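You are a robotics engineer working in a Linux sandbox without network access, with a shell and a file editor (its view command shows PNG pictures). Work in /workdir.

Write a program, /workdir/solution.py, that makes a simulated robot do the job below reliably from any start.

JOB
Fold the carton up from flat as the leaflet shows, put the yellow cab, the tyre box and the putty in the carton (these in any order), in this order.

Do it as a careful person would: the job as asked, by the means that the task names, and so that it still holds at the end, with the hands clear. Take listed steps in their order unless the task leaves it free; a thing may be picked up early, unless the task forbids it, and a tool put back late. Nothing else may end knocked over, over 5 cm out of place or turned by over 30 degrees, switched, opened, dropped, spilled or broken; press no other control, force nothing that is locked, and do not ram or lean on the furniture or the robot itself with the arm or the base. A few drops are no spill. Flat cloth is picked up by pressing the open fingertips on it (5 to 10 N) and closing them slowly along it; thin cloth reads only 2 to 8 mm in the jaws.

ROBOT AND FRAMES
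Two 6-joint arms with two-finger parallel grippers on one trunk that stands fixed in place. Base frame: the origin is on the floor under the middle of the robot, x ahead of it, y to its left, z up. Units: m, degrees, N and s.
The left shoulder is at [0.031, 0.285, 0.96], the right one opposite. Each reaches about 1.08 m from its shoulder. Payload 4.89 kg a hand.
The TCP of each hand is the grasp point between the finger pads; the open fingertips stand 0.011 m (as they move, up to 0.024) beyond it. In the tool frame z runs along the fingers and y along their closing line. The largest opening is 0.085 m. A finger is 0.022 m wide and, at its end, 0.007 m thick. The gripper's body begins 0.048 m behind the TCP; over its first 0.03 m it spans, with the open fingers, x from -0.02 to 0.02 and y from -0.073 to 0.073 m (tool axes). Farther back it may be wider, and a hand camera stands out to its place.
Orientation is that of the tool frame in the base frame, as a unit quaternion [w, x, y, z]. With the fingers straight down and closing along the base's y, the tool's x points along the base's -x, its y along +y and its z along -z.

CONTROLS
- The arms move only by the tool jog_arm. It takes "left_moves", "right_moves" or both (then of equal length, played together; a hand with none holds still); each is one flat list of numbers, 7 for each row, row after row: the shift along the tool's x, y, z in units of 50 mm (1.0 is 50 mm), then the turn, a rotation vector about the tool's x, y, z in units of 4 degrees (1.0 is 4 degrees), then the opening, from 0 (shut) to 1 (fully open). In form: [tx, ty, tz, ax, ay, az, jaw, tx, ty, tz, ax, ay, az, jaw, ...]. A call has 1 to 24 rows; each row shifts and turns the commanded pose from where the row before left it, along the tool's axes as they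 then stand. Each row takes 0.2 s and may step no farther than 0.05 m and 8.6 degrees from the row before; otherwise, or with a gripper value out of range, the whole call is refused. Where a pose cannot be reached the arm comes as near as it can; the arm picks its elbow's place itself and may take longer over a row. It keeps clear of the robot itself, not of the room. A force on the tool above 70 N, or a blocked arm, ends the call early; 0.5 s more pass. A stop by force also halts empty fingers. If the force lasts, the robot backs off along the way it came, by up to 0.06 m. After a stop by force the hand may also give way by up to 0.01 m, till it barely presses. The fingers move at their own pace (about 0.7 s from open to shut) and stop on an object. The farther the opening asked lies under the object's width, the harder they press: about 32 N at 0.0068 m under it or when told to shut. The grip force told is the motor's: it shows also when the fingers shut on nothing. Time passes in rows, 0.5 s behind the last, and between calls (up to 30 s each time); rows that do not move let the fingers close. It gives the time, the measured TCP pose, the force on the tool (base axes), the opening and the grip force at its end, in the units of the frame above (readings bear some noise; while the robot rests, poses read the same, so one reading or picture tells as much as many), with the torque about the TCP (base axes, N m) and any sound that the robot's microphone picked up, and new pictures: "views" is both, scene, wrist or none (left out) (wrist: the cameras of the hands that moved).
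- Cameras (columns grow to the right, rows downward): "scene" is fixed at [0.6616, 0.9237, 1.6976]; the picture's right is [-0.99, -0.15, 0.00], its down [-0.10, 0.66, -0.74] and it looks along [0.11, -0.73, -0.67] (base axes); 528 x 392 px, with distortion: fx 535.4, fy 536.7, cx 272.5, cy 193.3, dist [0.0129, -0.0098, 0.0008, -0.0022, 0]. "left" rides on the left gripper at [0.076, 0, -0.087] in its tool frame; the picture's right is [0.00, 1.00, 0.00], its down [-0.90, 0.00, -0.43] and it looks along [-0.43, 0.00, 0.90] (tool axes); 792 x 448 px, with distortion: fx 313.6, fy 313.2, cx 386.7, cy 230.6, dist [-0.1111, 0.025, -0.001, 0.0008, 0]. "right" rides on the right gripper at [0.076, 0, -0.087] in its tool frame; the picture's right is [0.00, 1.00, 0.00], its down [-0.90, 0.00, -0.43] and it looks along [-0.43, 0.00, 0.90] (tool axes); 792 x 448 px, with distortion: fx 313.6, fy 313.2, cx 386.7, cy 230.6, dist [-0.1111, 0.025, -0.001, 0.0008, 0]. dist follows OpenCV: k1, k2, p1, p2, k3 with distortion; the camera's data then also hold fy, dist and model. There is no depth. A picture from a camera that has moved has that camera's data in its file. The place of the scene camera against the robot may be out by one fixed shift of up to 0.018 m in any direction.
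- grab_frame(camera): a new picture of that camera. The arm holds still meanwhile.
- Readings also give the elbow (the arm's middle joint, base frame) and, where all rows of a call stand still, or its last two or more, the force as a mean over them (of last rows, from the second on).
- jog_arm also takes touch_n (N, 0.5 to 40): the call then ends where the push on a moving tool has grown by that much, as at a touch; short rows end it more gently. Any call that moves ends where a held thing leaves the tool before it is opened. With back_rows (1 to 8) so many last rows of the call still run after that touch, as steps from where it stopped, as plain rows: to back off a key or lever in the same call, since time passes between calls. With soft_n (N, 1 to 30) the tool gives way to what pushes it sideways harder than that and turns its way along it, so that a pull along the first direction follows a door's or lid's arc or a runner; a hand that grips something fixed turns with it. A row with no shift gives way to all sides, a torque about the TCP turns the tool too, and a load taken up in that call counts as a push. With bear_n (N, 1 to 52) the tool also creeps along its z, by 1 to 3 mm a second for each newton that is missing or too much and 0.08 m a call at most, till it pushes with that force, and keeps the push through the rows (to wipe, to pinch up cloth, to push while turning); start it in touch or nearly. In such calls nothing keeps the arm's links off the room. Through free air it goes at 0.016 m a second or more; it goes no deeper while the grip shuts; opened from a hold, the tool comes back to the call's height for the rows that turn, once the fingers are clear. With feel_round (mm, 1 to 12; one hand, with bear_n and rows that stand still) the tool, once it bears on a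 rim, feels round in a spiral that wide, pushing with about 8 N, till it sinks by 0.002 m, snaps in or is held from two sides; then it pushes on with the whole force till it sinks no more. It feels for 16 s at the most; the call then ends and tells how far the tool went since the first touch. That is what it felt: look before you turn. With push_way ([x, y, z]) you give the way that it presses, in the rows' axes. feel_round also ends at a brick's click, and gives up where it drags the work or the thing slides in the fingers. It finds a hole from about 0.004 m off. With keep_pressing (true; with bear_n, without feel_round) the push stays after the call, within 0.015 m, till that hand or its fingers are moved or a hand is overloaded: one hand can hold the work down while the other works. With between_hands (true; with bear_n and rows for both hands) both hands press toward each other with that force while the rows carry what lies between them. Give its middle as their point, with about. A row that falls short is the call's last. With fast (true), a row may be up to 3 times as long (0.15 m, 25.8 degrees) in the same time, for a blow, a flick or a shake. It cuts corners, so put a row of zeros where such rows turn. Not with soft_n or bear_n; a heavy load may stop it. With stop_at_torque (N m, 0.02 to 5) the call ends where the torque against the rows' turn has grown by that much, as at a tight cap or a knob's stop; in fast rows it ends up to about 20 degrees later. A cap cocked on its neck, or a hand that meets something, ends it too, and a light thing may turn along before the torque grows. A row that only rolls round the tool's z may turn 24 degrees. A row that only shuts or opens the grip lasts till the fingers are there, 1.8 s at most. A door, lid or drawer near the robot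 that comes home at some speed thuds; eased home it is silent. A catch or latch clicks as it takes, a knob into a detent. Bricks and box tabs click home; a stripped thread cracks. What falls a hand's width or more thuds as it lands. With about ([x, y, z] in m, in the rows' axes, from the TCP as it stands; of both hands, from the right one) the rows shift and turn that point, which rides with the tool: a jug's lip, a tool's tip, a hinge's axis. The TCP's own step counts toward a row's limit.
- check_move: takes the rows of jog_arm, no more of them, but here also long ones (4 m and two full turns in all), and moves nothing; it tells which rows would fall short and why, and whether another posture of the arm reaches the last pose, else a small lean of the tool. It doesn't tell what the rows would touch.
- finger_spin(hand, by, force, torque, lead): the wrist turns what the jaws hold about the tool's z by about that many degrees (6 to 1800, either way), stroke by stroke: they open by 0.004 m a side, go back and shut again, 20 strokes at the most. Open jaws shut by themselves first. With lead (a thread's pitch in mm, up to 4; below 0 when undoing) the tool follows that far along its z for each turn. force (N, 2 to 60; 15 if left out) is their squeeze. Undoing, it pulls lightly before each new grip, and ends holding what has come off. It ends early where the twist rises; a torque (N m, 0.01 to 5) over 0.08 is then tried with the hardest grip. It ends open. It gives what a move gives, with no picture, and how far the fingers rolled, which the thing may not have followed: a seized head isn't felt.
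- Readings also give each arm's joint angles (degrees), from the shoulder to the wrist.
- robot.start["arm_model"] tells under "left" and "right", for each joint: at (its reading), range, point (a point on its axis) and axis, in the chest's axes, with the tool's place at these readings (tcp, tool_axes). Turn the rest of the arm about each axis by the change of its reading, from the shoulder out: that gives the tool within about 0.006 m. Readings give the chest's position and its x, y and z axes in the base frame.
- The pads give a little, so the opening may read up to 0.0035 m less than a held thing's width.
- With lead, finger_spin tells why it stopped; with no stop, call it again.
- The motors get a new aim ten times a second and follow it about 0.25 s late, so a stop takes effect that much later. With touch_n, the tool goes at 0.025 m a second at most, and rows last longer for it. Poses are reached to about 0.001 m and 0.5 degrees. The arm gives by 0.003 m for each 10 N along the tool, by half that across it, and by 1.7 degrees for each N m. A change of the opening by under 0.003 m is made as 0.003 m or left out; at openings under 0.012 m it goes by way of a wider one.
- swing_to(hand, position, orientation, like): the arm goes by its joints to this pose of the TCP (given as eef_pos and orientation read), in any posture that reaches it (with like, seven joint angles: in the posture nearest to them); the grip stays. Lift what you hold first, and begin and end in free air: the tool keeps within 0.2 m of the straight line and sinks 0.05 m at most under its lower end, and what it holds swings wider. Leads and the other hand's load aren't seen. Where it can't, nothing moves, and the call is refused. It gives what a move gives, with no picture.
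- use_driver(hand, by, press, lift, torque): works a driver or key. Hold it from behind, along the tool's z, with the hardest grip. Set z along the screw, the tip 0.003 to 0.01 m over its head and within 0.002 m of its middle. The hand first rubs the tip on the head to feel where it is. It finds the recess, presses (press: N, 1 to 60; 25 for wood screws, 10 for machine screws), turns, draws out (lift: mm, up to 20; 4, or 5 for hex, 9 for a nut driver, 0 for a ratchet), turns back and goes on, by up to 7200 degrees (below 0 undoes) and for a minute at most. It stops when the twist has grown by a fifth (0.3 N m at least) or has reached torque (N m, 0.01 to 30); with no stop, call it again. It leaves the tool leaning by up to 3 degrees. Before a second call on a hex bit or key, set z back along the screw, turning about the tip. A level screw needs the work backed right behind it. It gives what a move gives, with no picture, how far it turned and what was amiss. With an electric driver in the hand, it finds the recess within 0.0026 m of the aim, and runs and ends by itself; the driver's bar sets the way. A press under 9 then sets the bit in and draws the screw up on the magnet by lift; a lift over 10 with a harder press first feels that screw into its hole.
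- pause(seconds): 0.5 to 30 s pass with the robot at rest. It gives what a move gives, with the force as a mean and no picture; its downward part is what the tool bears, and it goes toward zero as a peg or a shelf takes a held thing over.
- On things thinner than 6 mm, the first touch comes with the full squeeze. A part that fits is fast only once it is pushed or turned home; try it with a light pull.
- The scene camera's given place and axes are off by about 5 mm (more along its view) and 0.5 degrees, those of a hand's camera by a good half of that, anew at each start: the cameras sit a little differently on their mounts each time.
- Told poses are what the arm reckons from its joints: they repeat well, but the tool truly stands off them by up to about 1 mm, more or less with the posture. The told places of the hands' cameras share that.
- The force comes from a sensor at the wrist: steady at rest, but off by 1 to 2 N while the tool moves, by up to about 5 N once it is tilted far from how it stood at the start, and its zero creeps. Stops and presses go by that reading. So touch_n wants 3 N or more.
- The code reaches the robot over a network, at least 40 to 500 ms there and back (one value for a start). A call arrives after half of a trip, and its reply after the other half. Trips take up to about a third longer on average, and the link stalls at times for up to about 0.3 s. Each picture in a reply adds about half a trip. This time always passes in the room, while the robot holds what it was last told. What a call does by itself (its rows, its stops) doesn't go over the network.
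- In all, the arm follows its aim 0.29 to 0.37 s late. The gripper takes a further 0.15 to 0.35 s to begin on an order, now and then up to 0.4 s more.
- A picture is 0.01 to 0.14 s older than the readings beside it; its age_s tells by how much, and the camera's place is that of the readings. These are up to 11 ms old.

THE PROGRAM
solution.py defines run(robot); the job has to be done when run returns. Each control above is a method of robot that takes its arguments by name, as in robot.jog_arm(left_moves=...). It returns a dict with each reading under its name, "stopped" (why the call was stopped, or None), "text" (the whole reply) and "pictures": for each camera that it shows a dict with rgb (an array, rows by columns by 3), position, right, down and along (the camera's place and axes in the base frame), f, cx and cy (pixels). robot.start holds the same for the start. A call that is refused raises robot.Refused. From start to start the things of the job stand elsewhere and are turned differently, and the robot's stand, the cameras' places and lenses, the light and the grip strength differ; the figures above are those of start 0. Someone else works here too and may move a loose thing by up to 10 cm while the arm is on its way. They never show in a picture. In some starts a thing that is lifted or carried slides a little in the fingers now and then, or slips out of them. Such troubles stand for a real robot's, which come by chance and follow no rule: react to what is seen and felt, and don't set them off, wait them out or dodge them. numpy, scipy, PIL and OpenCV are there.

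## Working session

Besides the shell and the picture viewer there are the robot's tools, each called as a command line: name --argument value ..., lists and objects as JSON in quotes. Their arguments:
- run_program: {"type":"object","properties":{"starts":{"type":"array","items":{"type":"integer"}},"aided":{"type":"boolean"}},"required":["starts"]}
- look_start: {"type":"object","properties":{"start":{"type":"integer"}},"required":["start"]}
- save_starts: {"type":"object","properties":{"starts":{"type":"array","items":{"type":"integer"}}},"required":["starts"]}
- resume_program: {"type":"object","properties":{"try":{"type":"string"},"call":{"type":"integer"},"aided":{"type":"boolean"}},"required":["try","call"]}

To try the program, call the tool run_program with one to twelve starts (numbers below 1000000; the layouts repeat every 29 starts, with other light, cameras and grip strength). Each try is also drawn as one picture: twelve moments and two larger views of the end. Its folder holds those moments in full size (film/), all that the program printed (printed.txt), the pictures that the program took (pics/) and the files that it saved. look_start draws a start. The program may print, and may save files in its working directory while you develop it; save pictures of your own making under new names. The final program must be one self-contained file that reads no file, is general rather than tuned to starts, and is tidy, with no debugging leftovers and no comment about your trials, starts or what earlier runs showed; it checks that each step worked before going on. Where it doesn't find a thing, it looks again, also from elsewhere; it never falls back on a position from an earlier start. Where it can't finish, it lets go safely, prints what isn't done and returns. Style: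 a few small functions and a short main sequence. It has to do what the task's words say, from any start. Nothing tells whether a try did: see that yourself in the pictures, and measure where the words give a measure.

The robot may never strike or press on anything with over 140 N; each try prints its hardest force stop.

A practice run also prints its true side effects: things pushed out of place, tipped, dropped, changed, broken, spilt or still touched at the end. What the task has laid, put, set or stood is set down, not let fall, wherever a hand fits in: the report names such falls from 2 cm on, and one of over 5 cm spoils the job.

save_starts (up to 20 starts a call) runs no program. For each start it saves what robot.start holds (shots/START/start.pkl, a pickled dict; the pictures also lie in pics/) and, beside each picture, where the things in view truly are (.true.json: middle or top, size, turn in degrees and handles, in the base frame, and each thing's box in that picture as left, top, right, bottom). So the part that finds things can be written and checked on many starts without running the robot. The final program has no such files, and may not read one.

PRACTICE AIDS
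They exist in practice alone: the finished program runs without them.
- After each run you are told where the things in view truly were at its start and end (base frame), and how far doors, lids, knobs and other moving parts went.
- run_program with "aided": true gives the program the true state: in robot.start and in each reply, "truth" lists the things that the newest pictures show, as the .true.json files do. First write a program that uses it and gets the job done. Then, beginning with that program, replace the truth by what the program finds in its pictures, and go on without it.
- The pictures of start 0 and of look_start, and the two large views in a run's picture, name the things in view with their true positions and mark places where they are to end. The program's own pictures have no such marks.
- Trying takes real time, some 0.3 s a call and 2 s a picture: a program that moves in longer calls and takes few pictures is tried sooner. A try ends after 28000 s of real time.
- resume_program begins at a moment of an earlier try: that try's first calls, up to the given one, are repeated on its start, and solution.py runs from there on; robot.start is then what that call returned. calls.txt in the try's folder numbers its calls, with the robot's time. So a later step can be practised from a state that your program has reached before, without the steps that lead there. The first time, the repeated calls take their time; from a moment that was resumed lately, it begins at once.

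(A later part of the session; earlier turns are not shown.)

View /workdir/work/v.png

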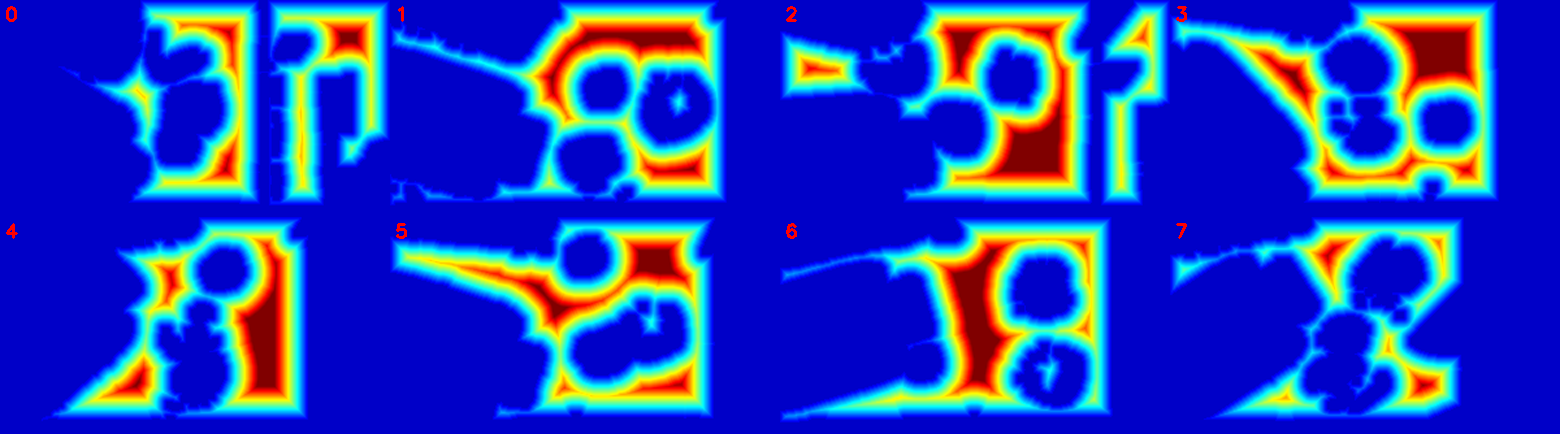

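```bash
cd /workdir/work; ls -la . src; cat mk.sh; cat src/a_base.py src/b_see.py
```

```text
.:
total 13356
drwxr-xr-x 3 agent agent    4096 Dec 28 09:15 .
drwxr-xr-x 7 agent agent    4096 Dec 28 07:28 ..
-rw-r--r-- 1 agent agent     160 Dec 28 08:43 crop.py
-rw-r--r-- 1 agent agent     304 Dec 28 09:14 data.py
-rw-r--r-- 1 agent agent    2462 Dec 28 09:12 dev.py
-rw-r--r-- 1 agent agent    1290 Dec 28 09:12 e1.py
-rw-r--r-- 1 agent agent    8487 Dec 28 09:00 fold.py
-rw-r--r-- 1 agent agent     792 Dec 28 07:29 geo.py
-rw-r--r-- 1 agent agent    2141 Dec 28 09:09 kin.py
-rw-r--r-- 1 agent agent  822155 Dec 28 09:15 l.png
-rwxr-xr-x 1 agent agent      95 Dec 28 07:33 last.sh
-rw-r--r-- 1 agent agent    1179 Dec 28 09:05 lay.py
-rw-r--r-- 1 agent agent 2362696 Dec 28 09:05 lay_a.png
-rw-r--r-- 1 agent agent 2214698 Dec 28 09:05 lay_b.png
-rw-r--r-- 1 agent agent    5269 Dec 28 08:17 lib.py
-rwxr-xr-x 1 agent agent      71 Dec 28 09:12 mk.sh
-rwxr-xr-x 1 agent agent     266 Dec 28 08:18 pics.sh
-rw-r--r-- 1 agent agent 1246606 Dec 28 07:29 rect.png
-rw-r--r-- 1 agent agent 3424770 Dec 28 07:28 s1.png
-rw-r--r-- 1 agent agent 3102393 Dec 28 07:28 s2.png
-rw-r--r-- 1 agent agent     665 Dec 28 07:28 sheet.py
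drwxr-xr-x 2 agent agent    4096 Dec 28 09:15 src
-rw-r--r-- 1 agent agent     906 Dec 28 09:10 t1.py
-rw-r--r-- 1 agent agent     987 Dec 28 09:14 t2.py
-rw-r--r-- 1 agent agent    1390 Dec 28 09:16 t3.py
-rw-r--r-- 1 agent agent    1125 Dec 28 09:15 t4.py
-rw-r--r-- 1 agent agent     705 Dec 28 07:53 top.py
-rw-r--r-- 1 agent agent  391827 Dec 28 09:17 v.png

src:
total 36
drwxr-xr-x 2 agent agent 4096 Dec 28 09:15 .
drwxr-xr-x 3 agent agent 4096 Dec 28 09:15 ..
-rw-r--r-- 1 agent agent 1725 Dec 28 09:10 a_base.py
-rw-r--r-- 1 agent agent 7311 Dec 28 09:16 b_see.py
-rw-r--r-- 1 agent agent 5482 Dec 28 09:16 c_things.py
-rw-r--r-- 1 agent agent 6086 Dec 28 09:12 d_rig.py
#!/bin/bash
cd /workdir/work; cat src/*.py "$@" > /workdir/solution.py
"""Fold the flat carton into a tray and pack the cab, the tyre box and the putty into it.

Lengths are in mm and angles in degrees. z is the height over the table top.
The carton's own frame has its origin under the middle of its floor, X across it
(away from the robot) and Y along it (to the left).
"""
from collections import namedtuple
from itertools import product

import cv2
import numpy as np
from numpy.linalg import inv, norm
from scipy.ndimage import gaussian_filter1d
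from scipy.optimize import least_squares
from scipy.spatial.transform import Rotation

TABLE_TOP = np.array([0.0, 0.0, 740.0])
SIDE = {"left": 1, "right": -1}
OTHER = {"left": "right", "right": "left"}
OPEN = 85.0


class Stuck(Exception):
    """A step that did not work."""


# ---------------------------------------------------------------- geometry

def cos_sin(angle):
    return np.cos(np.radians(angle)), np.sin(np.radians(angle))


def turn(axis, angle):
    return Rotation.from_euler(axis, angle, degrees=True).as_matrix()


def pose(position, axes=np.eye(3)):
    matrix = np.eye(4)
    matrix[:3, :3], matrix[:3, 3] = axes, position
    return matrix


def place(x, y, yaw=0.0):
    """A frame that lies on the table."""
    return pose([x, y, 0.0], turn("z", yaw))


def yaw_of(frame):
    return np.degrees(np.arctan2(frame[1, 0], frame[0, 0]))


def apply(frame, points):
    return np.asarray(points, float) @ frame[:3, :3].T + frame[:3, 3]


def nudge(six):
    """A small shift and turn, given as three lengths and a rotation vector."""
    return pose(six[:3], Rotation.from_rotvec(six[3:], degrees=True).as_matrix())


def grid(xs, ys, z=0.0):
    return np.stack(np.broadcast_arrays(xs[:, None], ys[None, :], z), axis=-1)


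# ---------------------------------------------------------------- seeing

Mark = namedtuple("Mark", "middle normal half kind")


def marks(kind, x, y, normal, half, ends=(1, -1), z=3.0):
    """A short dark line or a light-to-dark edge of the carton, mirrored to both sides."""
    return [Mark(np.array([f * x, s * y, z]), np.array([f * normal[0], s * normal[1], 0.0]), half, kind)
            for f in (1, -1) for s in ends]


def end_marks(*ends):
    """What shows of these ends while they lie flat: the slots and the outer panel."""
    return (marks("line", 35, 101.5, (0, 1), 11, ends) + marks("edge", 21.3, 101.5, (1, 0), 1, ends)
            + marks("edge", 48.7, 101.5, (-1, 0), 1, ends) + marks("edge", 62.2, 208, (1, 0.05), 24, ends)
            + marks("edge", 10, 238.3, (0, 1), 8, ends))


BLANK = (end_marks(1, -1) + marks("line", 66.5, 45, (1, 0), 40) + marks("edge", 129, 50, (1, 0), 45)
         + marks("line", 68.8, 135, (1, 0), 24) + marks("line", 98, 104.5, (0, 1), 24)
         + marks("edge", 90, 166.5, (0, 1), 17))


class View:
    """A picture from a wrist camera, with the hand blanked out."""

    def __init__(self, picture, trim=np.zeros(6)):
        axes = np.column_stack([picture[axis] for axis in ("right", "down", "along")])
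        self.told = pose(1000 * np.array(picture["position"]) - TABLE_TOP, axes)
        self.camera = self.told @ nudge(trim)
        self.lens = np.array([[picture["f"], 0, picture["cx"]], [0, picture["fy"], picture["cy"]], [0, 0, 1]])
        self.dist = np.array(picture["dist"], float)
        self.rgb = np.asarray(picture["rgb"], np.float32) + 4
        grey = self.rgb.mean(axis=2)
        dark = cv2.blur(self.rgb.max(axis=2), (5, 5)) < 0.42 * np.percentile(grey, 70)
        dark[:int(picture["cy"])] = False
        _, label = cv2.connectedComponents(dark.astype(np.uint8))
        hand = dark & np.isin(label, label[-1])
        self.hand = cv2.dilate(hand.astype(np.uint8), np.ones((13, 13))) > 0
        self.light = np.where(self.hand, np.nan, np.log(grey)).astype(np.float32)

    def sample(self, image, points):
        """The image's values at a 2-D array of points; NaN where they are out of sight."""
        x, y, depth = np.moveaxis(apply(inv(self.camera), points), -1, 0)
        x, y = x / np.maximum(depth, 1), y / np.maximum(depth, 1)
        k1, k2, p1, p2, k3 = self.dist
        r2 = x * x + y * y
        gain = np.where((r2 < 4) & (depth > 1), 1 + r2 * (k1 + r2 * (k2 + r2 * k3)), 1e3)
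        u = self.lens[0, 0] * (x * gain + 2 * p1 * x * y + p2 * (r2 + 2 * x * x)) + self.lens[0, 2]
        v = self.lens[1, 1] * (y * gain + p1 * (r2 + 2 * y * y) + 2 * p2 * x * y) + self.lens[1, 2]
        return cv2.remap(image, u.astype(np.float32), v.astype(np.float32), cv2.INTER_LINEAR,
                         borderValue=(np.nan,) * 3)

    def rays(self, pixels):
        """Where pixels lie on the plane one unit ahead of the camera."""
        return cv2.undistortPoints(np.asarray(pixels, float).reshape(-1, 1, 2), self.lens, self.dist)[:, 0]

    def meet(self, rays, z):
        """Where these rays meet the level z."""
        ways = np.column_stack([rays, np.ones(len(rays))]) @ self.camera[:3, :3].T
        return self.camera[:3, 3] + ways * ((z - self.camera[2, 3]) / np.minimum(ways[:, 2:], -1e-3))


def search(view, pattern, near, radius, turns):
    """The place within a radius, and within these turns, at which the pattern fits the picture best."""
    cell, size = 2.0, 260
    ticks = np.arange(-radius - size, radius + size + 1, cell)
    top = view.sample(view.light, apply(near, grid(ticks, ticks, pattern[0].middle[2])))
    seen = np.isfinite(top).astype(np.float32)
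    top = np.nan_to_num(top)
    around = cv2.GaussianBlur(top, (0, 0), 3) / (cv2.GaussianBlur(seen, (0, 0), 3) + 1e-6)
    relief = np.clip(top - around, -0.08, 0.04) * seen
    dots = np.array([[*(m.middle + along * np.cross(m.normal, [0, 0, 1]) + across * m.normal), weight]
                     for m in pattern for along in np.arange(-m.half, m.half + 1, cell)
                     for across, weight in {"line": ((0, -2), (-5, 1), (5, 1)), "edge": ((-2.5, 1), (2.5, -1))}[m.kind]])
    best = (-np.inf, near)
    for yaw in turns:
        cells = np.round((apply(place(0, 0, yaw), dots[:, :3]) + size) / cell).astype(int)
        stencil = np.zeros((int(2 * size / cell) + 1,) * 2, np.float32)
        np.add.at(stencil, (cells[:, 0], cells[:, 1]), dots[:, 3])
        _, score, _, (col, row) = cv2.minMaxLoc(cv2.matchTemplate(relief, stencil, cv2.TM_CCORR))
        if score > best[0]:
            best = (score, near @ place(cell * row - radius, cell * col - radius, yaw))
    return best[1]


def sight_marks(view, pattern, frame, span):
    """The marks that show within span of where they are due, each with its ray in the camera's axes."""
    across = np.arange(-span - 5, span + 5.1, 0.25)
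    found = []
    for mark in pattern:
        along = np.arange(-mark.half, mark.half + 0.1)[:, None, None] * np.cross(mark.normal, [0, 0, 1])
        strip = view.sample(view.light, apply(frame, mark.middle + along + across[:, None] * mark.normal))
        whole = np.isfinite(strip).all(axis=1)
        if whole.mean() < 0.6:
            continue
        profile = strip[whole].mean(axis=0)
        if mark.kind == "line":
            reply = gaussian_filter1d(profile, 6) - gaussian_filter1d(profile, 16)
        else:
            reply = 10 * gaussian_filter1d(profile, 4, order=1)
        reply = reply[20:-20]
        best = np.argmin(reply)
        if reply[best] < -0.012 and 0 < best < len(reply) - 1:
            point = mark.middle + across[20 + best] * mark.normal
            found.append((mark, apply(inv(view.camera) @ frame, point)))
    return found


def misfit(found, camera, frame):
    """How far each sighted mark lies from its place in the frame."""
    eye = inv(frame) @ camera
    rays = np.array([ray for _, ray in found]) @ eye[:3, :3].T
    middles, normals = np.array([m.middle for m, _ in found]), np.array([m.normal for m, _ in found])
    points = eye[:3, 3] + rays * ((middles[:, 2] - eye[2, 3]) / rays[:, 2])[:, None]
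    return np.sum((points - middles) * normals, axis=1)


def fit_frame(views, pattern, frame, spans=(6, 3), calibrate=False):
    """The pattern's exact place, the share of its marks that agree with that, and the camera's own error."""
    trim, leeway = np.zeros(6), np.array([3, 3, 3, 0.3, 0.3, 0.3])
    for span in spans:
        sighted = [(view, sight_marks(view, pattern, frame, span)) for view in views]
        sighted = [(view, found) for view, found in sighted if found]
        if not sighted:
            return frame, 0.0, trim

        def errors(x):
            moved = frame @ place(*x[:3])
            gaps = [misfit(found, view.told @ nudge(x[3:]) if calibrate else view.camera, moved)
                    for view, found in sighted]
            return np.concatenate(gaps + [0.01 * x[:3], 0.5 * x[3:] / leeway])

        fit = least_squares(errors, np.r_[0, 0, 0, trim], loss="soft_l1", f_scale=0.5)
        frame, trim = frame @ place(*fit.x[:3]), fit.x[3:]
        for view in views if calibrate else ():
            view.camera = view.told @ nudge(trim)
    return frame, np.sum(np.abs(fit.fun[:-9]) < 1.5) / (len(views) * len(pattern)), trim
```

```bash
cd /workdir/work; cat src/c_things.py src/d_rig.py
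```

```text
def find_edge(views, blank):
    """A frame on the table's near edge, with X pointing onto the table."""
    across, along = np.arange(-420, -60, 2.0), np.arange(-600, 401, 8.0)

    def steps(yaw):
        points = apply(place(*blank[:2, 3], yaw), grid(across, along))
        bare = np.any(np.abs(apply(inv(blank), points)[..., :2]) > [138, 246], axis=-1)
        light = np.hstack([np.where(bare, view.sample(view.light, points), np.nan) for view in views])
        return np.nansum(np.clip(light[3:] - light[:-3], -0.2, 0.2), axis=1)

    yaw = max(np.arange(-70, 70.1, 1), key=lambda a: steps(a).max())
    strength = steps(yaw)
    edge = place(*blank[:2, 3], yaw) @ place(across[np.flatnonzero(strength > 0.6 * strength.max())[-1]], 0)
    pattern = [Mark(np.array([0, y, 0]), np.array([-1, 0, 0]), 15, "edge") for y in range(-560, 400, 40)]
    above = [view for view in views if apply(inv(edge), view.camera[:3, 3])[0] > 0]
    edge, share, _ = fit_frame(above, pattern, edge, spans=(8, 3))
    if share * len(above) < 0.3:
        raise Stuck("the table's edge is not in sight")
    return edge


def bare_table(views, edge, xs, ys):
    """For each cell of a grid of the edge's frame, how far the bare table reaches round it."""
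    points = apply(edge, grid(xs, ys))
    slopes = [np.hypot(*np.gradient(cv2.GaussianBlur(view.sample(view.light, points), (3, 3), 1))) for view in views]
    smooth = ((np.fmin.reduce(slopes) < 0.02) & (xs[:, None] > 0)).astype(np.uint8)
    _, label = cv2.connectedComponents(cv2.erode(smooth, np.ones((5, 5))), connectivity=4)
    front = label[(xs > 10) & (xs < 80)]
    table = label == np.bincount(front[front > 0], minlength=1).argmax()
    return (xs[1] - xs[0]) * (2 + cv2.distanceTransform(np.pad(table, 1).astype(np.uint8), cv2.DIST_L2, 5)[1:-1, 1:-1])


def box(length, width, height):
    return np.array(list(product((-1, 1), repeat=3))) * [length / 2, width / 2, height / 2]


def can(diameter, height):
    return np.array([[*np.multiply(cos_sin(a), diameter / 2), z]
                     for a in range(0, 360, 15) for z in (-height / 2, height / 2)])


# A kind's whole shape, the coloured part of its top, and how strongly a colour is its own (1: surely).
Kind = namedtuple("Kind", "shape top tint")
GOODS = {
    "tyre box": Kind(box(70, 46, 36), box(70, 32, 0) + [0, 7, 18], lambda r, g, b: (b - np.maximum(r, g)) / 0.4),
    "yellow cab": Kind(box(73, 56, 54), box(69, 52, 0) + [0, 0, 27], lambda r, g, b: (np.minimum(r, g) - b) / 0.9),
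    "putty": Kind(can(44, 38), can(43, 0) + [0, 0, 19], lambda r, g, b: (g - np.maximum(r, b)) / 0.35),
}
Thing = namedtuple("Thing", "frame size round doubt")


def outline(view, name, edge):
    """The rays round the patch of this thing's colour on the table, and whether all of it is in sight."""
    colours = np.log(cv2.GaussianBlur(view.rgb, (0, 0), 1) + 4)
    colours -= np.median(colours[view.light > np.nanmedian(view.light)], axis=0)
    tint = np.where(view.hand, 0, GOODS[name].tint(*np.moveaxis(colours, -1, 0)))
    pixels = np.argwhere(cv2.erode((tint > 1).astype(np.uint8), np.ones((3, 3))))[:, ::-1]
    if len(pixels) >= 40:
        spots = view.meet(view.rays(pixels), 25)
        pixels = pixels[(apply(inv(edge), spots)[:, 0] > -20) & (norm(spots[:, :2], axis=1) < 1300)]
    if len(pixels) < 40:
        return None, False
    spots = view.meet(view.rays(pixels), 25)
    pixels = pixels[norm(spots - spots[np.argsort(spots[:, 1])[len(spots) // 2]], axis=1) < 100]
    _, label = cv2.connectedComponents(cv2.erode((tint > 0.4).astype(np.uint8), np.ones((3, 3))))
    patch = np.isin(label, label[pixels[:, 1], pixels[:, 0]])
    hidden = cv2.dilate(np.pad(view.hand[1:-1, 1:-1], 1, constant_values=True).astype(np.uint8), np.ones((7, 7)))
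    return view.rays(cv2.convexHull(np.argwhere(patch)[:, ::-1].astype(np.int32))), not hidden[patch].any()


def find_thing(view, name, edge):
    """The place and resting side at which the thing's shape fits its patch of colour best, or None."""
    rays, whole = outline(view, name, edge)
    if rays is None:
        return None
    ways = np.array(cos_sin(np.arange(0, 360, 7.5)))
    extent, middle = (rays @ ways).max(axis=0), view.meet(rays, 25).mean(axis=0)
    to_camera = inv(view.camera)
    distance = apply(to_camera, middle)[2]

    def overhang(points, x):
        seen = apply(to_camera @ place(*x), points)
        return distance * ((seen[:, :2] / seen[:, 2:] @ ways).max(axis=0) - extent)

    best = None
    for tipped, rest in enumerate((np.eye(3), turn("x", 90), turn("y", 90))):
        shape = GOODS[name].shape @ rest.T
        if np.ptp(shape[:, 1]) > np.ptp(shape[:, 0]) + 1:
            shape = shape @ turn("z", 90).T
        size = np.ptp(shape, axis=0)
        top = 0.93 * shape[shape[:, 2] > 0] if tipped else GOODS[name].top
        shape, top = shape + [0, 0, size[2] / 2], top + [0, 0, size[2] / 2]

        def errors(x):
            outer = overhang(shape, x)
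            return np.minimum(outer, 0) + np.maximum(overhang(top, x), 0) + 0.1 * np.maximum(outer, 0)

        for yaw in range(0, 360, 45):
            fit = least_squares(errors, [*middle[:2], yaw], xtol=1e-5, ftol=1e-3)
            doubt = np.sqrt(np.mean(fit.fun ** 2)) + 0.6 * bool(tipped)
            if best is None or doubt < best.doubt:
                best = Thing(place(*fit.x), size, len(shape) > 8 and not tipped, doubt)
    return best._replace(doubt=best.doubt + distance / 300 + (0 if whole else 5))


# ---------------------------------------------------------------- moving

Goal = namedtuple("Goal", "tcp opening")


def hand_axes(pitch=0.0, lean=0.0, roll=0.0):
    """Fingers down, with the wrist leaning toward +X by pitch and toward +Y by lean."""
    return turn("x", -lean) @ turn("y", pitch) @ turn("z", roll) @ np.diag([-1.0, 1.0, -1.0])


def tip_length(opening):
    """How far the fingertips stand beyond the TCP."""
    return np.sqrt(57.15 ** 2 - (opening / 2 - 4.9) ** 2) - 32 - 0.9 * (1 - opening / OPEN)


def tips_at(frame, point, axes=hand_axes(), opening=0.0):
    """The goal that puts the middle of the fingertips at a point of a frame."""
    return Goal(frame @ pose(point, axes) @ pose([0, 0, -tip_length(opening)]), opening)


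def shifted(goal, shift):
    return Goal(pose(shift) @ goal.tcp, goal.opening)


def spare_reach(hand, goal):
    """How much farther the arm could stretch at this goal."""
    fingers = goal.tcp[:3, 2]
    wrist = goal.tcp[:3, 3] - 242 * fingers - [60, 420 * SIDE[hand], 220]
    pan = np.arctan2(wrist[1], wrist[0]) + SIDE[hand] * np.arcsin(127 / max(127, norm(wrist[:2])))
    across = np.array([-np.sin(pan), np.cos(pan), 0])
    link = np.cross(fingers, across)
    arm = wrist - 100 * link / norm(link)
    return 817 - norm(arm - across * (arm @ across))


def bearing(hand, point):
    """The direction from this hand's shoulder to a point."""
    return np.degrees(np.arctan2(point[1] - 420 * SIDE[hand], point[0] - 60))


def rows_between(start, goal, step):
    spin = Rotation.from_matrix(start.tcp[:3, :3].T @ goal.tcp[:3, :3]).as_rotvec()
    shift = goal.tcp[:3, 3] - start.tcp[:3, 3]
    count = int(np.ceil(max(1, norm(shift) / step, np.degrees(norm(spin)) / 8)))
    return [Goal(pose(start.tcp[:3, 3] + shift * part,
                      start.tcp[:3, :3] @ Rotation.from_rotvec(spin * part).as_matrix()), goal.opening)
            for part in np.arange(1, count + 1) / count]


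class Rig:
    """The two arms, moved by goals in the table's frame."""

    def __init__(self, robot):
        self.robot, self.reading = robot, robot.start
        self.aim = {hand: Goal(self.tcp(hand), OPEN) for hand in SIDE}
        self.trim = {hand: np.zeros(6) for hand in SIDE}
        self.carrying, self.clicks = False, 0

    def tcp(self, hand):
        w, x, y, z = self.reading[hand + "_orientation"]
        position = 1000 * np.array(self.reading[hand + "_eef_pos"]) - TABLE_TOP
        return pose(position, Rotation.from_quat([x, y, z, w]).as_matrix())

    def opening(self, hand):
        return 1000 * self.reading[hand + "_grip_width"]

    def tips(self, hand):
        return apply(self.tcp(hand), [0, 0, tip_length(self.opening(hand))])

    def force(self, hand):
        return np.array(self.reading[hand + "_ft_force"])

    def sync(self, *hands):
        for hand in hands:
            self.aim[hand] = Goal(self.tcp(hand), self.aim[hand].opening)

    def look(self, hand):
        return View(self.robot.grab_frame(camera=hand)["pictures"][hand], self.trim[hand])

    def path(self, hand, goals, step):
        rows = [self.aim[hand]]
        for goal in goals:
            rows += rows_between(rows[-1], goal, step)
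        return rows[1:]

    def jog(self, paths, **options):
        """One call of the arms; returns why it was stopped, if it was."""
        for hand, rows in paths.items():
            numbers = []
            for row in rows:
                change = inv(self.aim[hand].tcp) @ row.tcp
                spin = Rotation.from_matrix(change[:3, :3]).as_rotvec(degrees=True)
                numbers += [*change[:3, 3] / 50, *spin / 4, row.opening / OPEN]
                self.aim[hand] = row
            options[hand + "_moves"] = [round(float(number), 5) for number in numbers]
        self.reading = self.robot.jog_arm(views="none", **options)
        self.clicks += sum(line.count("click") for line in self.reading["text"].splitlines() if line.startswith("heard"))
        if self.reading["stopped"] or "bear_n" in options:
            self.sync(*paths)
        return self.reading["stopped"]

    def play(self, goals, step=40, **options):
        """Move each hand through its goals, at least a row for each; returns why it stopped early, if it did."""
        paths = {hand: self.path(hand, goals[hand], step) for hand in goals}
        count = max(map(len, paths.values()))
        paths = {hand: rows + rows[-1:] * (count - len(rows)) for hand, rows in paths.items()}
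        done = 0
        while done < count:
            stopped = self.jog({hand: rows[done:done + 24] for hand, rows in paths.items()}, **options)
            if stopped and "left the tool" in stopped and not self.carrying:
                row = done + int(stopped.split("row ")[1].split()[0])
                return self.play({hand: rows[min(row, count - 1):] for hand, rows in paths.items()}, step, **options)
            if stopped:
                return stopped
            done += 24
        return None

    def travel(self, goals, over=0.0):
        """Take each hand through free air to its goal, with the fingertips at this height at least on the way."""
        def lifted(goal):
            return shifted(goal, [0, 0, max(0, over - apply(goal.tcp, [0, 0, tip_length(goal.opening)])[2])])

        routes = {}
        for hand, goal in goals.items():
            first, last = lifted(self.aim[hand]), lifted(goal)
            routes[hand] = [first, last, goal]
            if np.trace(first.tcp[:3, :3].T @ last.tcp[:3, :3]) < -0.7:
                middle = (first.tcp[:3, 3] + last.tcp[:3, 3]) / 2
                routes[hand].insert(1, Goal(pose(middle, hand_axes(roll=bearing(hand, middle))), goal.opening))
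        for _ in range(3):
            stopped = self.play(routes)
            self.sync(*goals)
            if stopped:
                raise Stuck(stopped)
            routes = {hand: [goal] for hand, goal in goals.items() if norm((self.tcp(hand) - goal.tcp)[:3, 3]) > 2}
            if not routes:
                return
        raise Stuck("a hand does not get to its place")
```

```bash
cd /workdir/work; cat fold.py; cat dev.py e1.py data.py
```

```text
SIDE={'left':1,'right':-1}; OTHER={'left':'right','right':'left'}
def cs(a): return np.cos(np.radians(a)),np.sin(np.radians(a))
def tool(pitch=0,lean=0,roll=0):
    "pitch>0: hand leans to +X; lean>0: hand leans to +Y"
    return rot([1,0,0],-lean)@rot([0,1,0],pitch)@rot([0,0,1],roll)@DOWN
def way(R,g): return [float(v) for v in (g.F@R).T@[0,0,-1]]
def rise(g,h,z):
    p,R,j=g.cmd[h]; tipz=(p+R@[0,0,0.024])[2]
    return (p+[0,0,max(0,TABLE+z/1000-tipz)],R,j)
def hold(g,h,x,y,R,force=25,over=90,w=0):
    g.go(h,rise(g,h,over),g.at([x,y,over],R,w),g.at([x,y,25],R,w),g.at([x,y,12],R,w)); g.sync(h)
    g.play(**{h:[g.cmd[h]]*7},bear_n=force,push_way=way(R,g),keep_pressing=True)
def let_go(g,h,z=90):
    g.sync(h); p,R,j=g.cmd[h]
    g.play(**{h:line(g.cmd[h],(p+[0,0,0.02],R,j),n=4)}); g.sync(h)
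    g.go(h,rise(g,h,z))
def flap_tip(hinge,f,length,a,t,depth,half=11,rho=5):
    c,s=cs(a); d=np.array([f*c,s]); n=np.array([f*s,-c]); c,s=cs(t); w=np.array([f*s,c]); m=np.array([-f*c,s]); H=np.array([hinge,1.5])
    if a<90-t: return H+length*d+1.5*n-half*m-depth*w
    return H+(length-depth+rho)*d+(1.5+rho)*n-(half-rho)*m-rho*w
def drag(g,target,yaw):
    R={h:tool(0,10*SIDE[h]) for h in SIDE}
    g.both(*[[rise(g,h,80),g.at([0,145*SIDE[h],60],R[h]),g.at([0,145*SIDE[h],8],R[h])] for h in SIDE])
    for h in SIDE: g.sync(h)
    g.play(*[[g.cmd[h]]*4 for h in SIDE],bear_n=8)
    P={h:[] for h in SIDE}; n=int(np.linalg.norm(target-g.o[:2])/0.015)+2
    for k in range(1,n+1):
        D=rot([0,0,1],(yaw-g.yaw)*k/n); o=g.o+np.r_[target-g.o[:2],0]*k/n
        for h in SIDE:
            p,Rr,j=g.cmd[h]; P[h].append((o+D@(p-g.o),D@Rr,j))
    g.play(P['left'],P['right'],bear_n=8)
    g.both(*[[rise(g,h,30)] for h in SIDE])
    for h in SIDE: g.sync(h)
def preset_back(g):
    hold(g,'right',90,-40,tool(0,-25,90),over=60); brief(g,'hold back','right','wB')
    def P(a):
        x,z=flap_tip(66.5,-1,196.5,a,45,20); return g.at([x,40,z],tool(-45,10))
    x,z=flap_tip(66.5,-1,196.5,-4,45,20)
    g.go('left',rise(g,'left',50),g.at([x-45,40,50],tool(-45,10)),g.at([x-45,40,z],tool(-45,10)),P(-4)); g.sync('left')
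    A=list(np.arange(-4,61,4.))
    g.play(left=[P(a) for a in A]+[P(A[-1])]*12,views='both'); brief(g,'V','left','wB','wF')
    g.play(left=[P(a) for a in A[::-2]]+[P(-4)]); brief(g,'V down','left','wB','wF')
    let_go(g,'right',60); brief(g,'V free','right','wB','wF')
def fold_wall(g,f,a0,top=134):
    def P(a):
        t=np.interp(a,[40,125],[45,8]) if f<0 else 8
        depth=np.interp(a,[30,70],[20 if f<0 else 24,14])
        x,z=flap_tip(66.5*f,f,63.5,a,t,depth); return g.at([x,50,z],tool(f*t,15))
    p,R,j=P(a0); back=(p+g.F@[0.015*f,0,0],R,j)
    if f>0: g.go('left',rise(g,'left',95),(back[0]+[0,0,0.08],R,j))
    g.go('left',back); g.sync('left')
    g.play(left=[P(a) for a in np.linspace(a0,top,23)]); brief(g,'wall','left','wF','wB','eLF','eLB')
    g.play(left=[P(top)]*23,views='wrist'); brief(g,'held','left','wF','wB','eLF','eLB')
    g.play(left=[P(a) for a in np.linspace(top,62,8)]); g.go('left',rise(g,'left',95)); brief(g,'free','left','wF','wB','eLF','eLB')
FINGER=np.array([[x*a,y*b,z] for a,b,z in((9,7,0),(11,13,-10),(11,13,-24)) for x in(-1,1) for y in(-1,1)],float)
def against(point,normal,R):
    return point+normal*np.max(FINGER@R.T@-normal)
def hold_floor(g,h,y,force=20,over=90,w=0):
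    s=SIDE[h]; hold(g,h,0,s*y,tool(0,20*s,-90*s),force,over,w)
def fold_ear(g,h,f,aw,top=148):
    s=SIDE[h]; c,sn=cs(aw); d=np.array([f*c,0,sn]); ni=np.array([-f*sn,0,c]); Y=np.array([0,s,0.]); H=np.array([f*66.5,s*105,1.5])
    R=tool(f*6,10*s); key='e'+h[0].upper()+('F' if f<0 else 'B'); wk='wF' if f<0 else 'wB'
    def P(e):
        c,sn=cs(e); n=sn*Y-c*ni
        return g.at(against(H+36*d+40*(c*Y+sn*ni)+1.5*n,n,R),R)
    p,Rr,j=P(-14)
    g.go(h,rise(g,h,95),(p+[0,0,0.06],Rr,j),(p,Rr,j)); g.sync(h)
    g.play(**{h:[P(e) for e in np.linspace(-8,top,20)]}); brief(g,'ear',h,key,wk)
    g.play(**{h:[P(top)]*23}); brief(g,'held',h,key,wk)
    g.play(**{h:[P(e) for e in np.linspace(top,72,8)]}); g.go(h,rise(g,h,95)); brief(g,'free',h,key,wk)
def chain(s,a,al,be,r):
    "point on the outer face of the inner wall r from its crease, and that face's normal"
    def d(t): c,sn=cs(t); return np.array([0,s*c,sn])
    p=np.array([0,s*108.2,1.5])+63.1*d(a)+6.9*d(a+al)+r*d(a+al+be); n=d(a+al+be-90)
    return p+1.5*n,n
def elog(g,h,tag):
    k=h[0].upper(); brief(g,tag+f' tip {np.round(g.tip(h),0)} w {g.r[h+"_grip_width"]*1000:.1f}',h,k+'1',k+'2',k+'3','e'+k+'F','e'+k+'B','wF','wB')
    ex=[l for l in g.r['text'].split('\n') if not l.startswith(('left','right','chest','truth','clock','stopped'))]
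    if ex: out('   ',ex)
def lift_end(g,h,top=80):
    s=SIDE[h]; R=tool(-45,10*s)
    def Q(a):
        p,n=chain(s,a,0,0,38); c,sn=cs(a)
        hook=np.interp(a,[0,15],[7,14])
        p[0]=-62; p=p+n*(15.5*abs(c)+10*abs(sn))
        z=R@[0,0,1]; t=(hook-7.8)/z[0]
        return g.at(p+z*t,R)
    p,Rr,j=Q(-3)
    g.go(h,rise(g,h,100),(p+[-0.03,0,0.11],Rr,j),(p+[-0.03,0,0],Rr,j)); g.sync(h); g.go(h,(p,Rr,j),step=0.01); elog(g,h,'under')
    g.play(**{h:[Q(a) for a in np.linspace(0,top,18)]+[Q(top)]*6}); elog(g,h,'top')
    g.play(**{h:[Q(a) for a in np.linspace(top,20,7)]}); elog(g,h,'back')
    p,Rr,j=g.cmd[h]; g.go(h,(p+[-0.03,0,0],Rr,j)); elog(g,h,'free')
def raise_end(g,h,a0=25):
    s=SIDE[h]
    def P(a,phi,r,lean):
        R=tool(0,lean*s); p,n=chain(s,a,phi/2,phi/2,r); return g.at(against(p,n,R),R)
    p,R,j=P(a0,0,50,35); away=g.F@[0,s*0.03,0]
    g.go(h,(g.cmd[h][0]+away+[0,0,0.03],*g.cmd[h][1:]),(p+away+[0,0,0.01],R,j),(p,R,j)); g.sync(h); elog(g,h,'behind')
    g.play(**{h:[P(a,0,np.interp(a,[30,70],[50,42]),np.interp(a,[45,90],[35,8])) for a in np.linspace(a0+4,90,16)]}); elog(g,h,'up')
    for p0 in (0,30,60):
        g.play(**{h:[P(np.interp(f,[0,20,60,90],[90,94,88,86]),f,42-f*0.07,np.interp(f,[0,60],[8,0])) for f in np.linspace(p0+5,p0+30,6)]}); elog(g,h,f'phi {p0+30}')
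def hold_ears(g,h,force=12):
    s=SIDE[h]; R=tool(0,0,-90*s); Y=s*108; o=OTHER[h]
    g.go(h,rise(g,h,95),g.at([0,Y,95],R,85),g.at([0,Y,80],R,85)); g.sync(h); elog(g,o,'free')
    g.play(**{h:[g.at([0,Y,z],R,85) for z in (76,72,69,66)]}); elog(g,h,'on')
    for ws in ((81,77,73,69),(65,61,57,53)):
        g.play(**{h:[g.at([0,Y,np.interp(w,[53,85],[57,66])],R,w) for w in ws for _ in range(2)]}); elog(g,h,f'close {ws[-1]}')
    g.play(**{h:[g.cmd[h]]*7},bear_n=force,push_way=way(R,g),keep_pressing=True,views='wrist'); elog(g,h,'keep'); elog(g,o,'other')
def pinch_end(g,h):
    s=SIDE[h]; R=tool()
    def P(u,z,w): return g.at([0,s*(u+w/2),z],R,w)
    g.play(**{h:[P(72,75,w) for w in (5,10,10,15,20,20,25,30,30,35,40,42,42)]}); elog(g,h,'open')
    for z in (67,59,51,43,35):
        g.play(**{h:[P(72,z+4,42),P(72,z,42)]},views='wrist' if z in(35,) else 'none'); elog(g,h,f'z {z}')
    for w in (36,30,24,18,14,10):
        u=np.interp(w,[10,42],[110,114])-w
        g.play(**{h:[P(u,35,w)]*3},views='wrist' if w in(24,10) else 'none'); elog(g,h,f'w {w}'); out('    grip',g.r[h+'_gripper_force'])
def inner(g,s,u,z,lean,w):
    "pose with the pad-side tip edge of the inner finger at (u,z)"
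    R=tool(0,-s*lean); c,sn=cs(lean)
    return g.at([0,s*(u+c*w/2),z+sn*w/2],R,w)
def straddle(g,s,z,lean,w):
    "outer pad on the top outer corner, inner tip edge at height z"
    c,sn=cs(lean); u=109.7-(w-(65-z)*sn)/c
    return inner(g,s,u,z,lean,w)
def lock_end(g,h):
    s=SIDE[h]; R=tool()
    def P(u,z,w): return g.at([0,s*(u+w/2),z],R,w)
    g.play(**{h:[P(72,75,w) for w in (5,10,10,15,20,20,25,30,30,35,40,42,42)]}); elog(g,h,'open')
    g.go(h,P(72,35,42),step=0.004); elog(g,h,f'z 35')
    g.play(**{h:[P(u,z,w) for u,z,w in ((73,31,42),(75,27,38),(76,23,38),(78,19,34),(79,15,34),(79,13,34))]}); elog(g,h,'low')
    for w in (26,18,14,10,6):
        u=110.5-max(w,10)
        g.play(**{h:[g.at([0,s*(u+max(w,10)/2),13],R,w)]*3}); elog(g,h,f'w {w} grip {g.r[h+"_gripper_force"]}')
    for w in (13,16,19,40):
        g.play(**{h:[g.at([0,s*105,13],R,w)]*3}); elog(g,h,f'w {w} grip {g.r[h+"_gripper_force"]}')
    g.go(h,g.at([0,s*104.5,90],R,40)); elog(g,h,f'up')
def press_ridge(g,h,force=20):
    s=SIDE[h]; R=tool()
    g.go(h,g.at([0,s*103,90],R,0)); g.play(**{h:[g.at([0,s*103,85],R,0)]*4})
    g.go(h,g.at([0,s*103,70],R,0)); g.sync(h)
    g.play(**{h:[g.cmd[h]]*10},bear_n=force); elog(g,h,'ridge')
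    g.play(**{h:[g.cmd[h]]*20},bear_n=force); elog(g,h,'ridge')
    let_go(g,h,100); elog(g,h,'free')

# ---- development only
import pickle,time
np.set_printoptions(precision=1,suppress=True,linewidth=220)
def out(*a):
    with open('log.txt','a') as f: print(*a,file=f)
class Spy:
    def __init__(s,robot): s.robot=robot; s.start=robot.start; s.Refused=robot.Refused; s.T={}; s.fresh=set(); s.n=0; s.r=robot.start; s.note(robot.start)
    def note(s,r):
        s.fresh=set()
        for t in r.get('truth') or []: s.T[t['name']]=t; s.fresh.add(t['name'])
    def __getattr__(s,name):
        f=getattr(s.robot,name)
        def call(**kw):
            r=f(**kw); s.n+=1; s.note(r)
            if 'clock' in r: s.r=r
            if name=='grab_frame':
                pic=dict(r['pictures'][kw['camera']]); rgb=pic.pop('rgb')
                pickle.dump(dict(pic=pic,png=cv2.imencode('.png',np.asarray(rgb))[1],T=dict(s.T),fresh=s.fresh,hand=kw['camera'],tag=TAG[-1]),open(f'v{s.n:03d}.pkl','wb'))
            if r.get('stopped'): out(f'   [{s.n}] STOP',r['stopped'][:110])
            for l in r['text'].splitlines():
                if not l.startswith(('left','right','chest','truth','clock','stopped')) and l.strip() and name!='grab_frame': out(f'   [{s.n}]',l[:200])
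            return r
        return call
    def carton(s):
        c=s.T['carton']; yaw=c['yaw']%180-90
        a,b=[n for n in('carton left inner wall','carton right inner wall')]
        for a,b in(('carton left inner wall','carton right inner wall'),):
            if a in s.fresh and b in s.fresh:
                d=np.array(s.T[a]['pivot'])-s.T[b]['pivot']; y=np.degrees(np.arctan2(d[1],d[0]))%180-90
                if abs(y-yaw)<0.8: yaw=y
        return place(c['centre'][0]*1000,c['centre'][1]*1000,yaw)
    def parts(s):
        c=s.T['carton']; F=s.carton()[:3,:3]; res={}
        for n in s.fresh:
            t=s.T[n]
            if 'pivot' in t:
                d=F.T@(np.array(t['pivot'])-c['centre']); w=n.split()
                if w[-1]=='ear': k='e'+('L' if d[1]>0 else 'R')+('B' if d[0]>0 else 'F')
                elif w[1] in('front','back'): k='w'+('B' if d[0]>0 else 'F')
                else:
                    sign=1 if (w[1]=='right')==(np.sin(np.radians(c['yaw']))>0) else -1
                    k=('L' if sign>0 else 'R')+{'outer':'1','wall':'2','inner':'3'}[w[2]]
                res[k]=t['now']
        return ' '.join(f'{k}={v:.0f}' for k,v in sorted(res.items()) if abs(v)>0.6)
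TAG=['']
def fmt(F): return f'({F[0,3]:.1f},{F[1,3]:.1f},{yaw_of(F):.1f})'
def run(robot):
    spy=Spy(robot); rig=Rig(spy)
    v=View(robot.start['pictures']['left']); c=search(v,BLANK,place(800,150),300,np.arange(-90,90,2.)); c,q,_=fit_carton([v],BLANK,c)
    if q<0.3: c=spy.carton()
    rig.travel({'right':tips_at(place(700,-200),[0,0,300],opening=85)})
    TAG.append('survey'); rig.look('right')
    views=[]
    for roll in (-80,0,80):
        rig.travel({'left':tips_at(place(*c[:2,3]),[0,0,210],hand_axes(roll=roll),85)},over=210); TAG.append('calib'); views.append(rig.look('left'))
    c,q,trim=fit_carton(views,BLANK,c,True); out('calib',fmt(c),fmt(spy.carton()),q,np.round(trim,2),spy.r['clock'])
    rig.travel({'left':tips_at(place(600,400),[0,0,250],opening=85)})
    rig.travel({'right':tips_at(place(860,-200),[0,0,300],opening=85)}); TAG.append('survey'); rig.look('right')
    for n in('yellow cab','tyre box','putty'):
        t=spy.T[n]; p=np.array(t['centre'])*1000; b=bearing('right',p); yaw=(t['yaw']-b+90)%180-90+b
        for tilt in range(0,50,5):
            if tilt: yaw=b
            g=tips_at(place(p[0],p[1],yaw),[0,0,20],hand_axes(-tilt),85); g=Goal(g.tcp@pose([0,0,-130]),85)
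            if spare_reach('right',g)>15: break
        rig.travel({'right':g},over=140); TAG.append(n); rig.look('right')
    out('end',spy.r['clock'])
import glob,pickle,cv2,numpy as np
def load(f):
    d=pickle.load(open(f,'rb')); d['pic']['rgb']=cv2.imdecode(d['png'],1); d['file']=f; return d
def views(run,tag=None):
    D=[load(f) for f in sorted(glob.glob(f'/workdir/runs/{run}/v*.pkl'))]
    return [d for d in D if tag is None or d['tag'] in tag]
```

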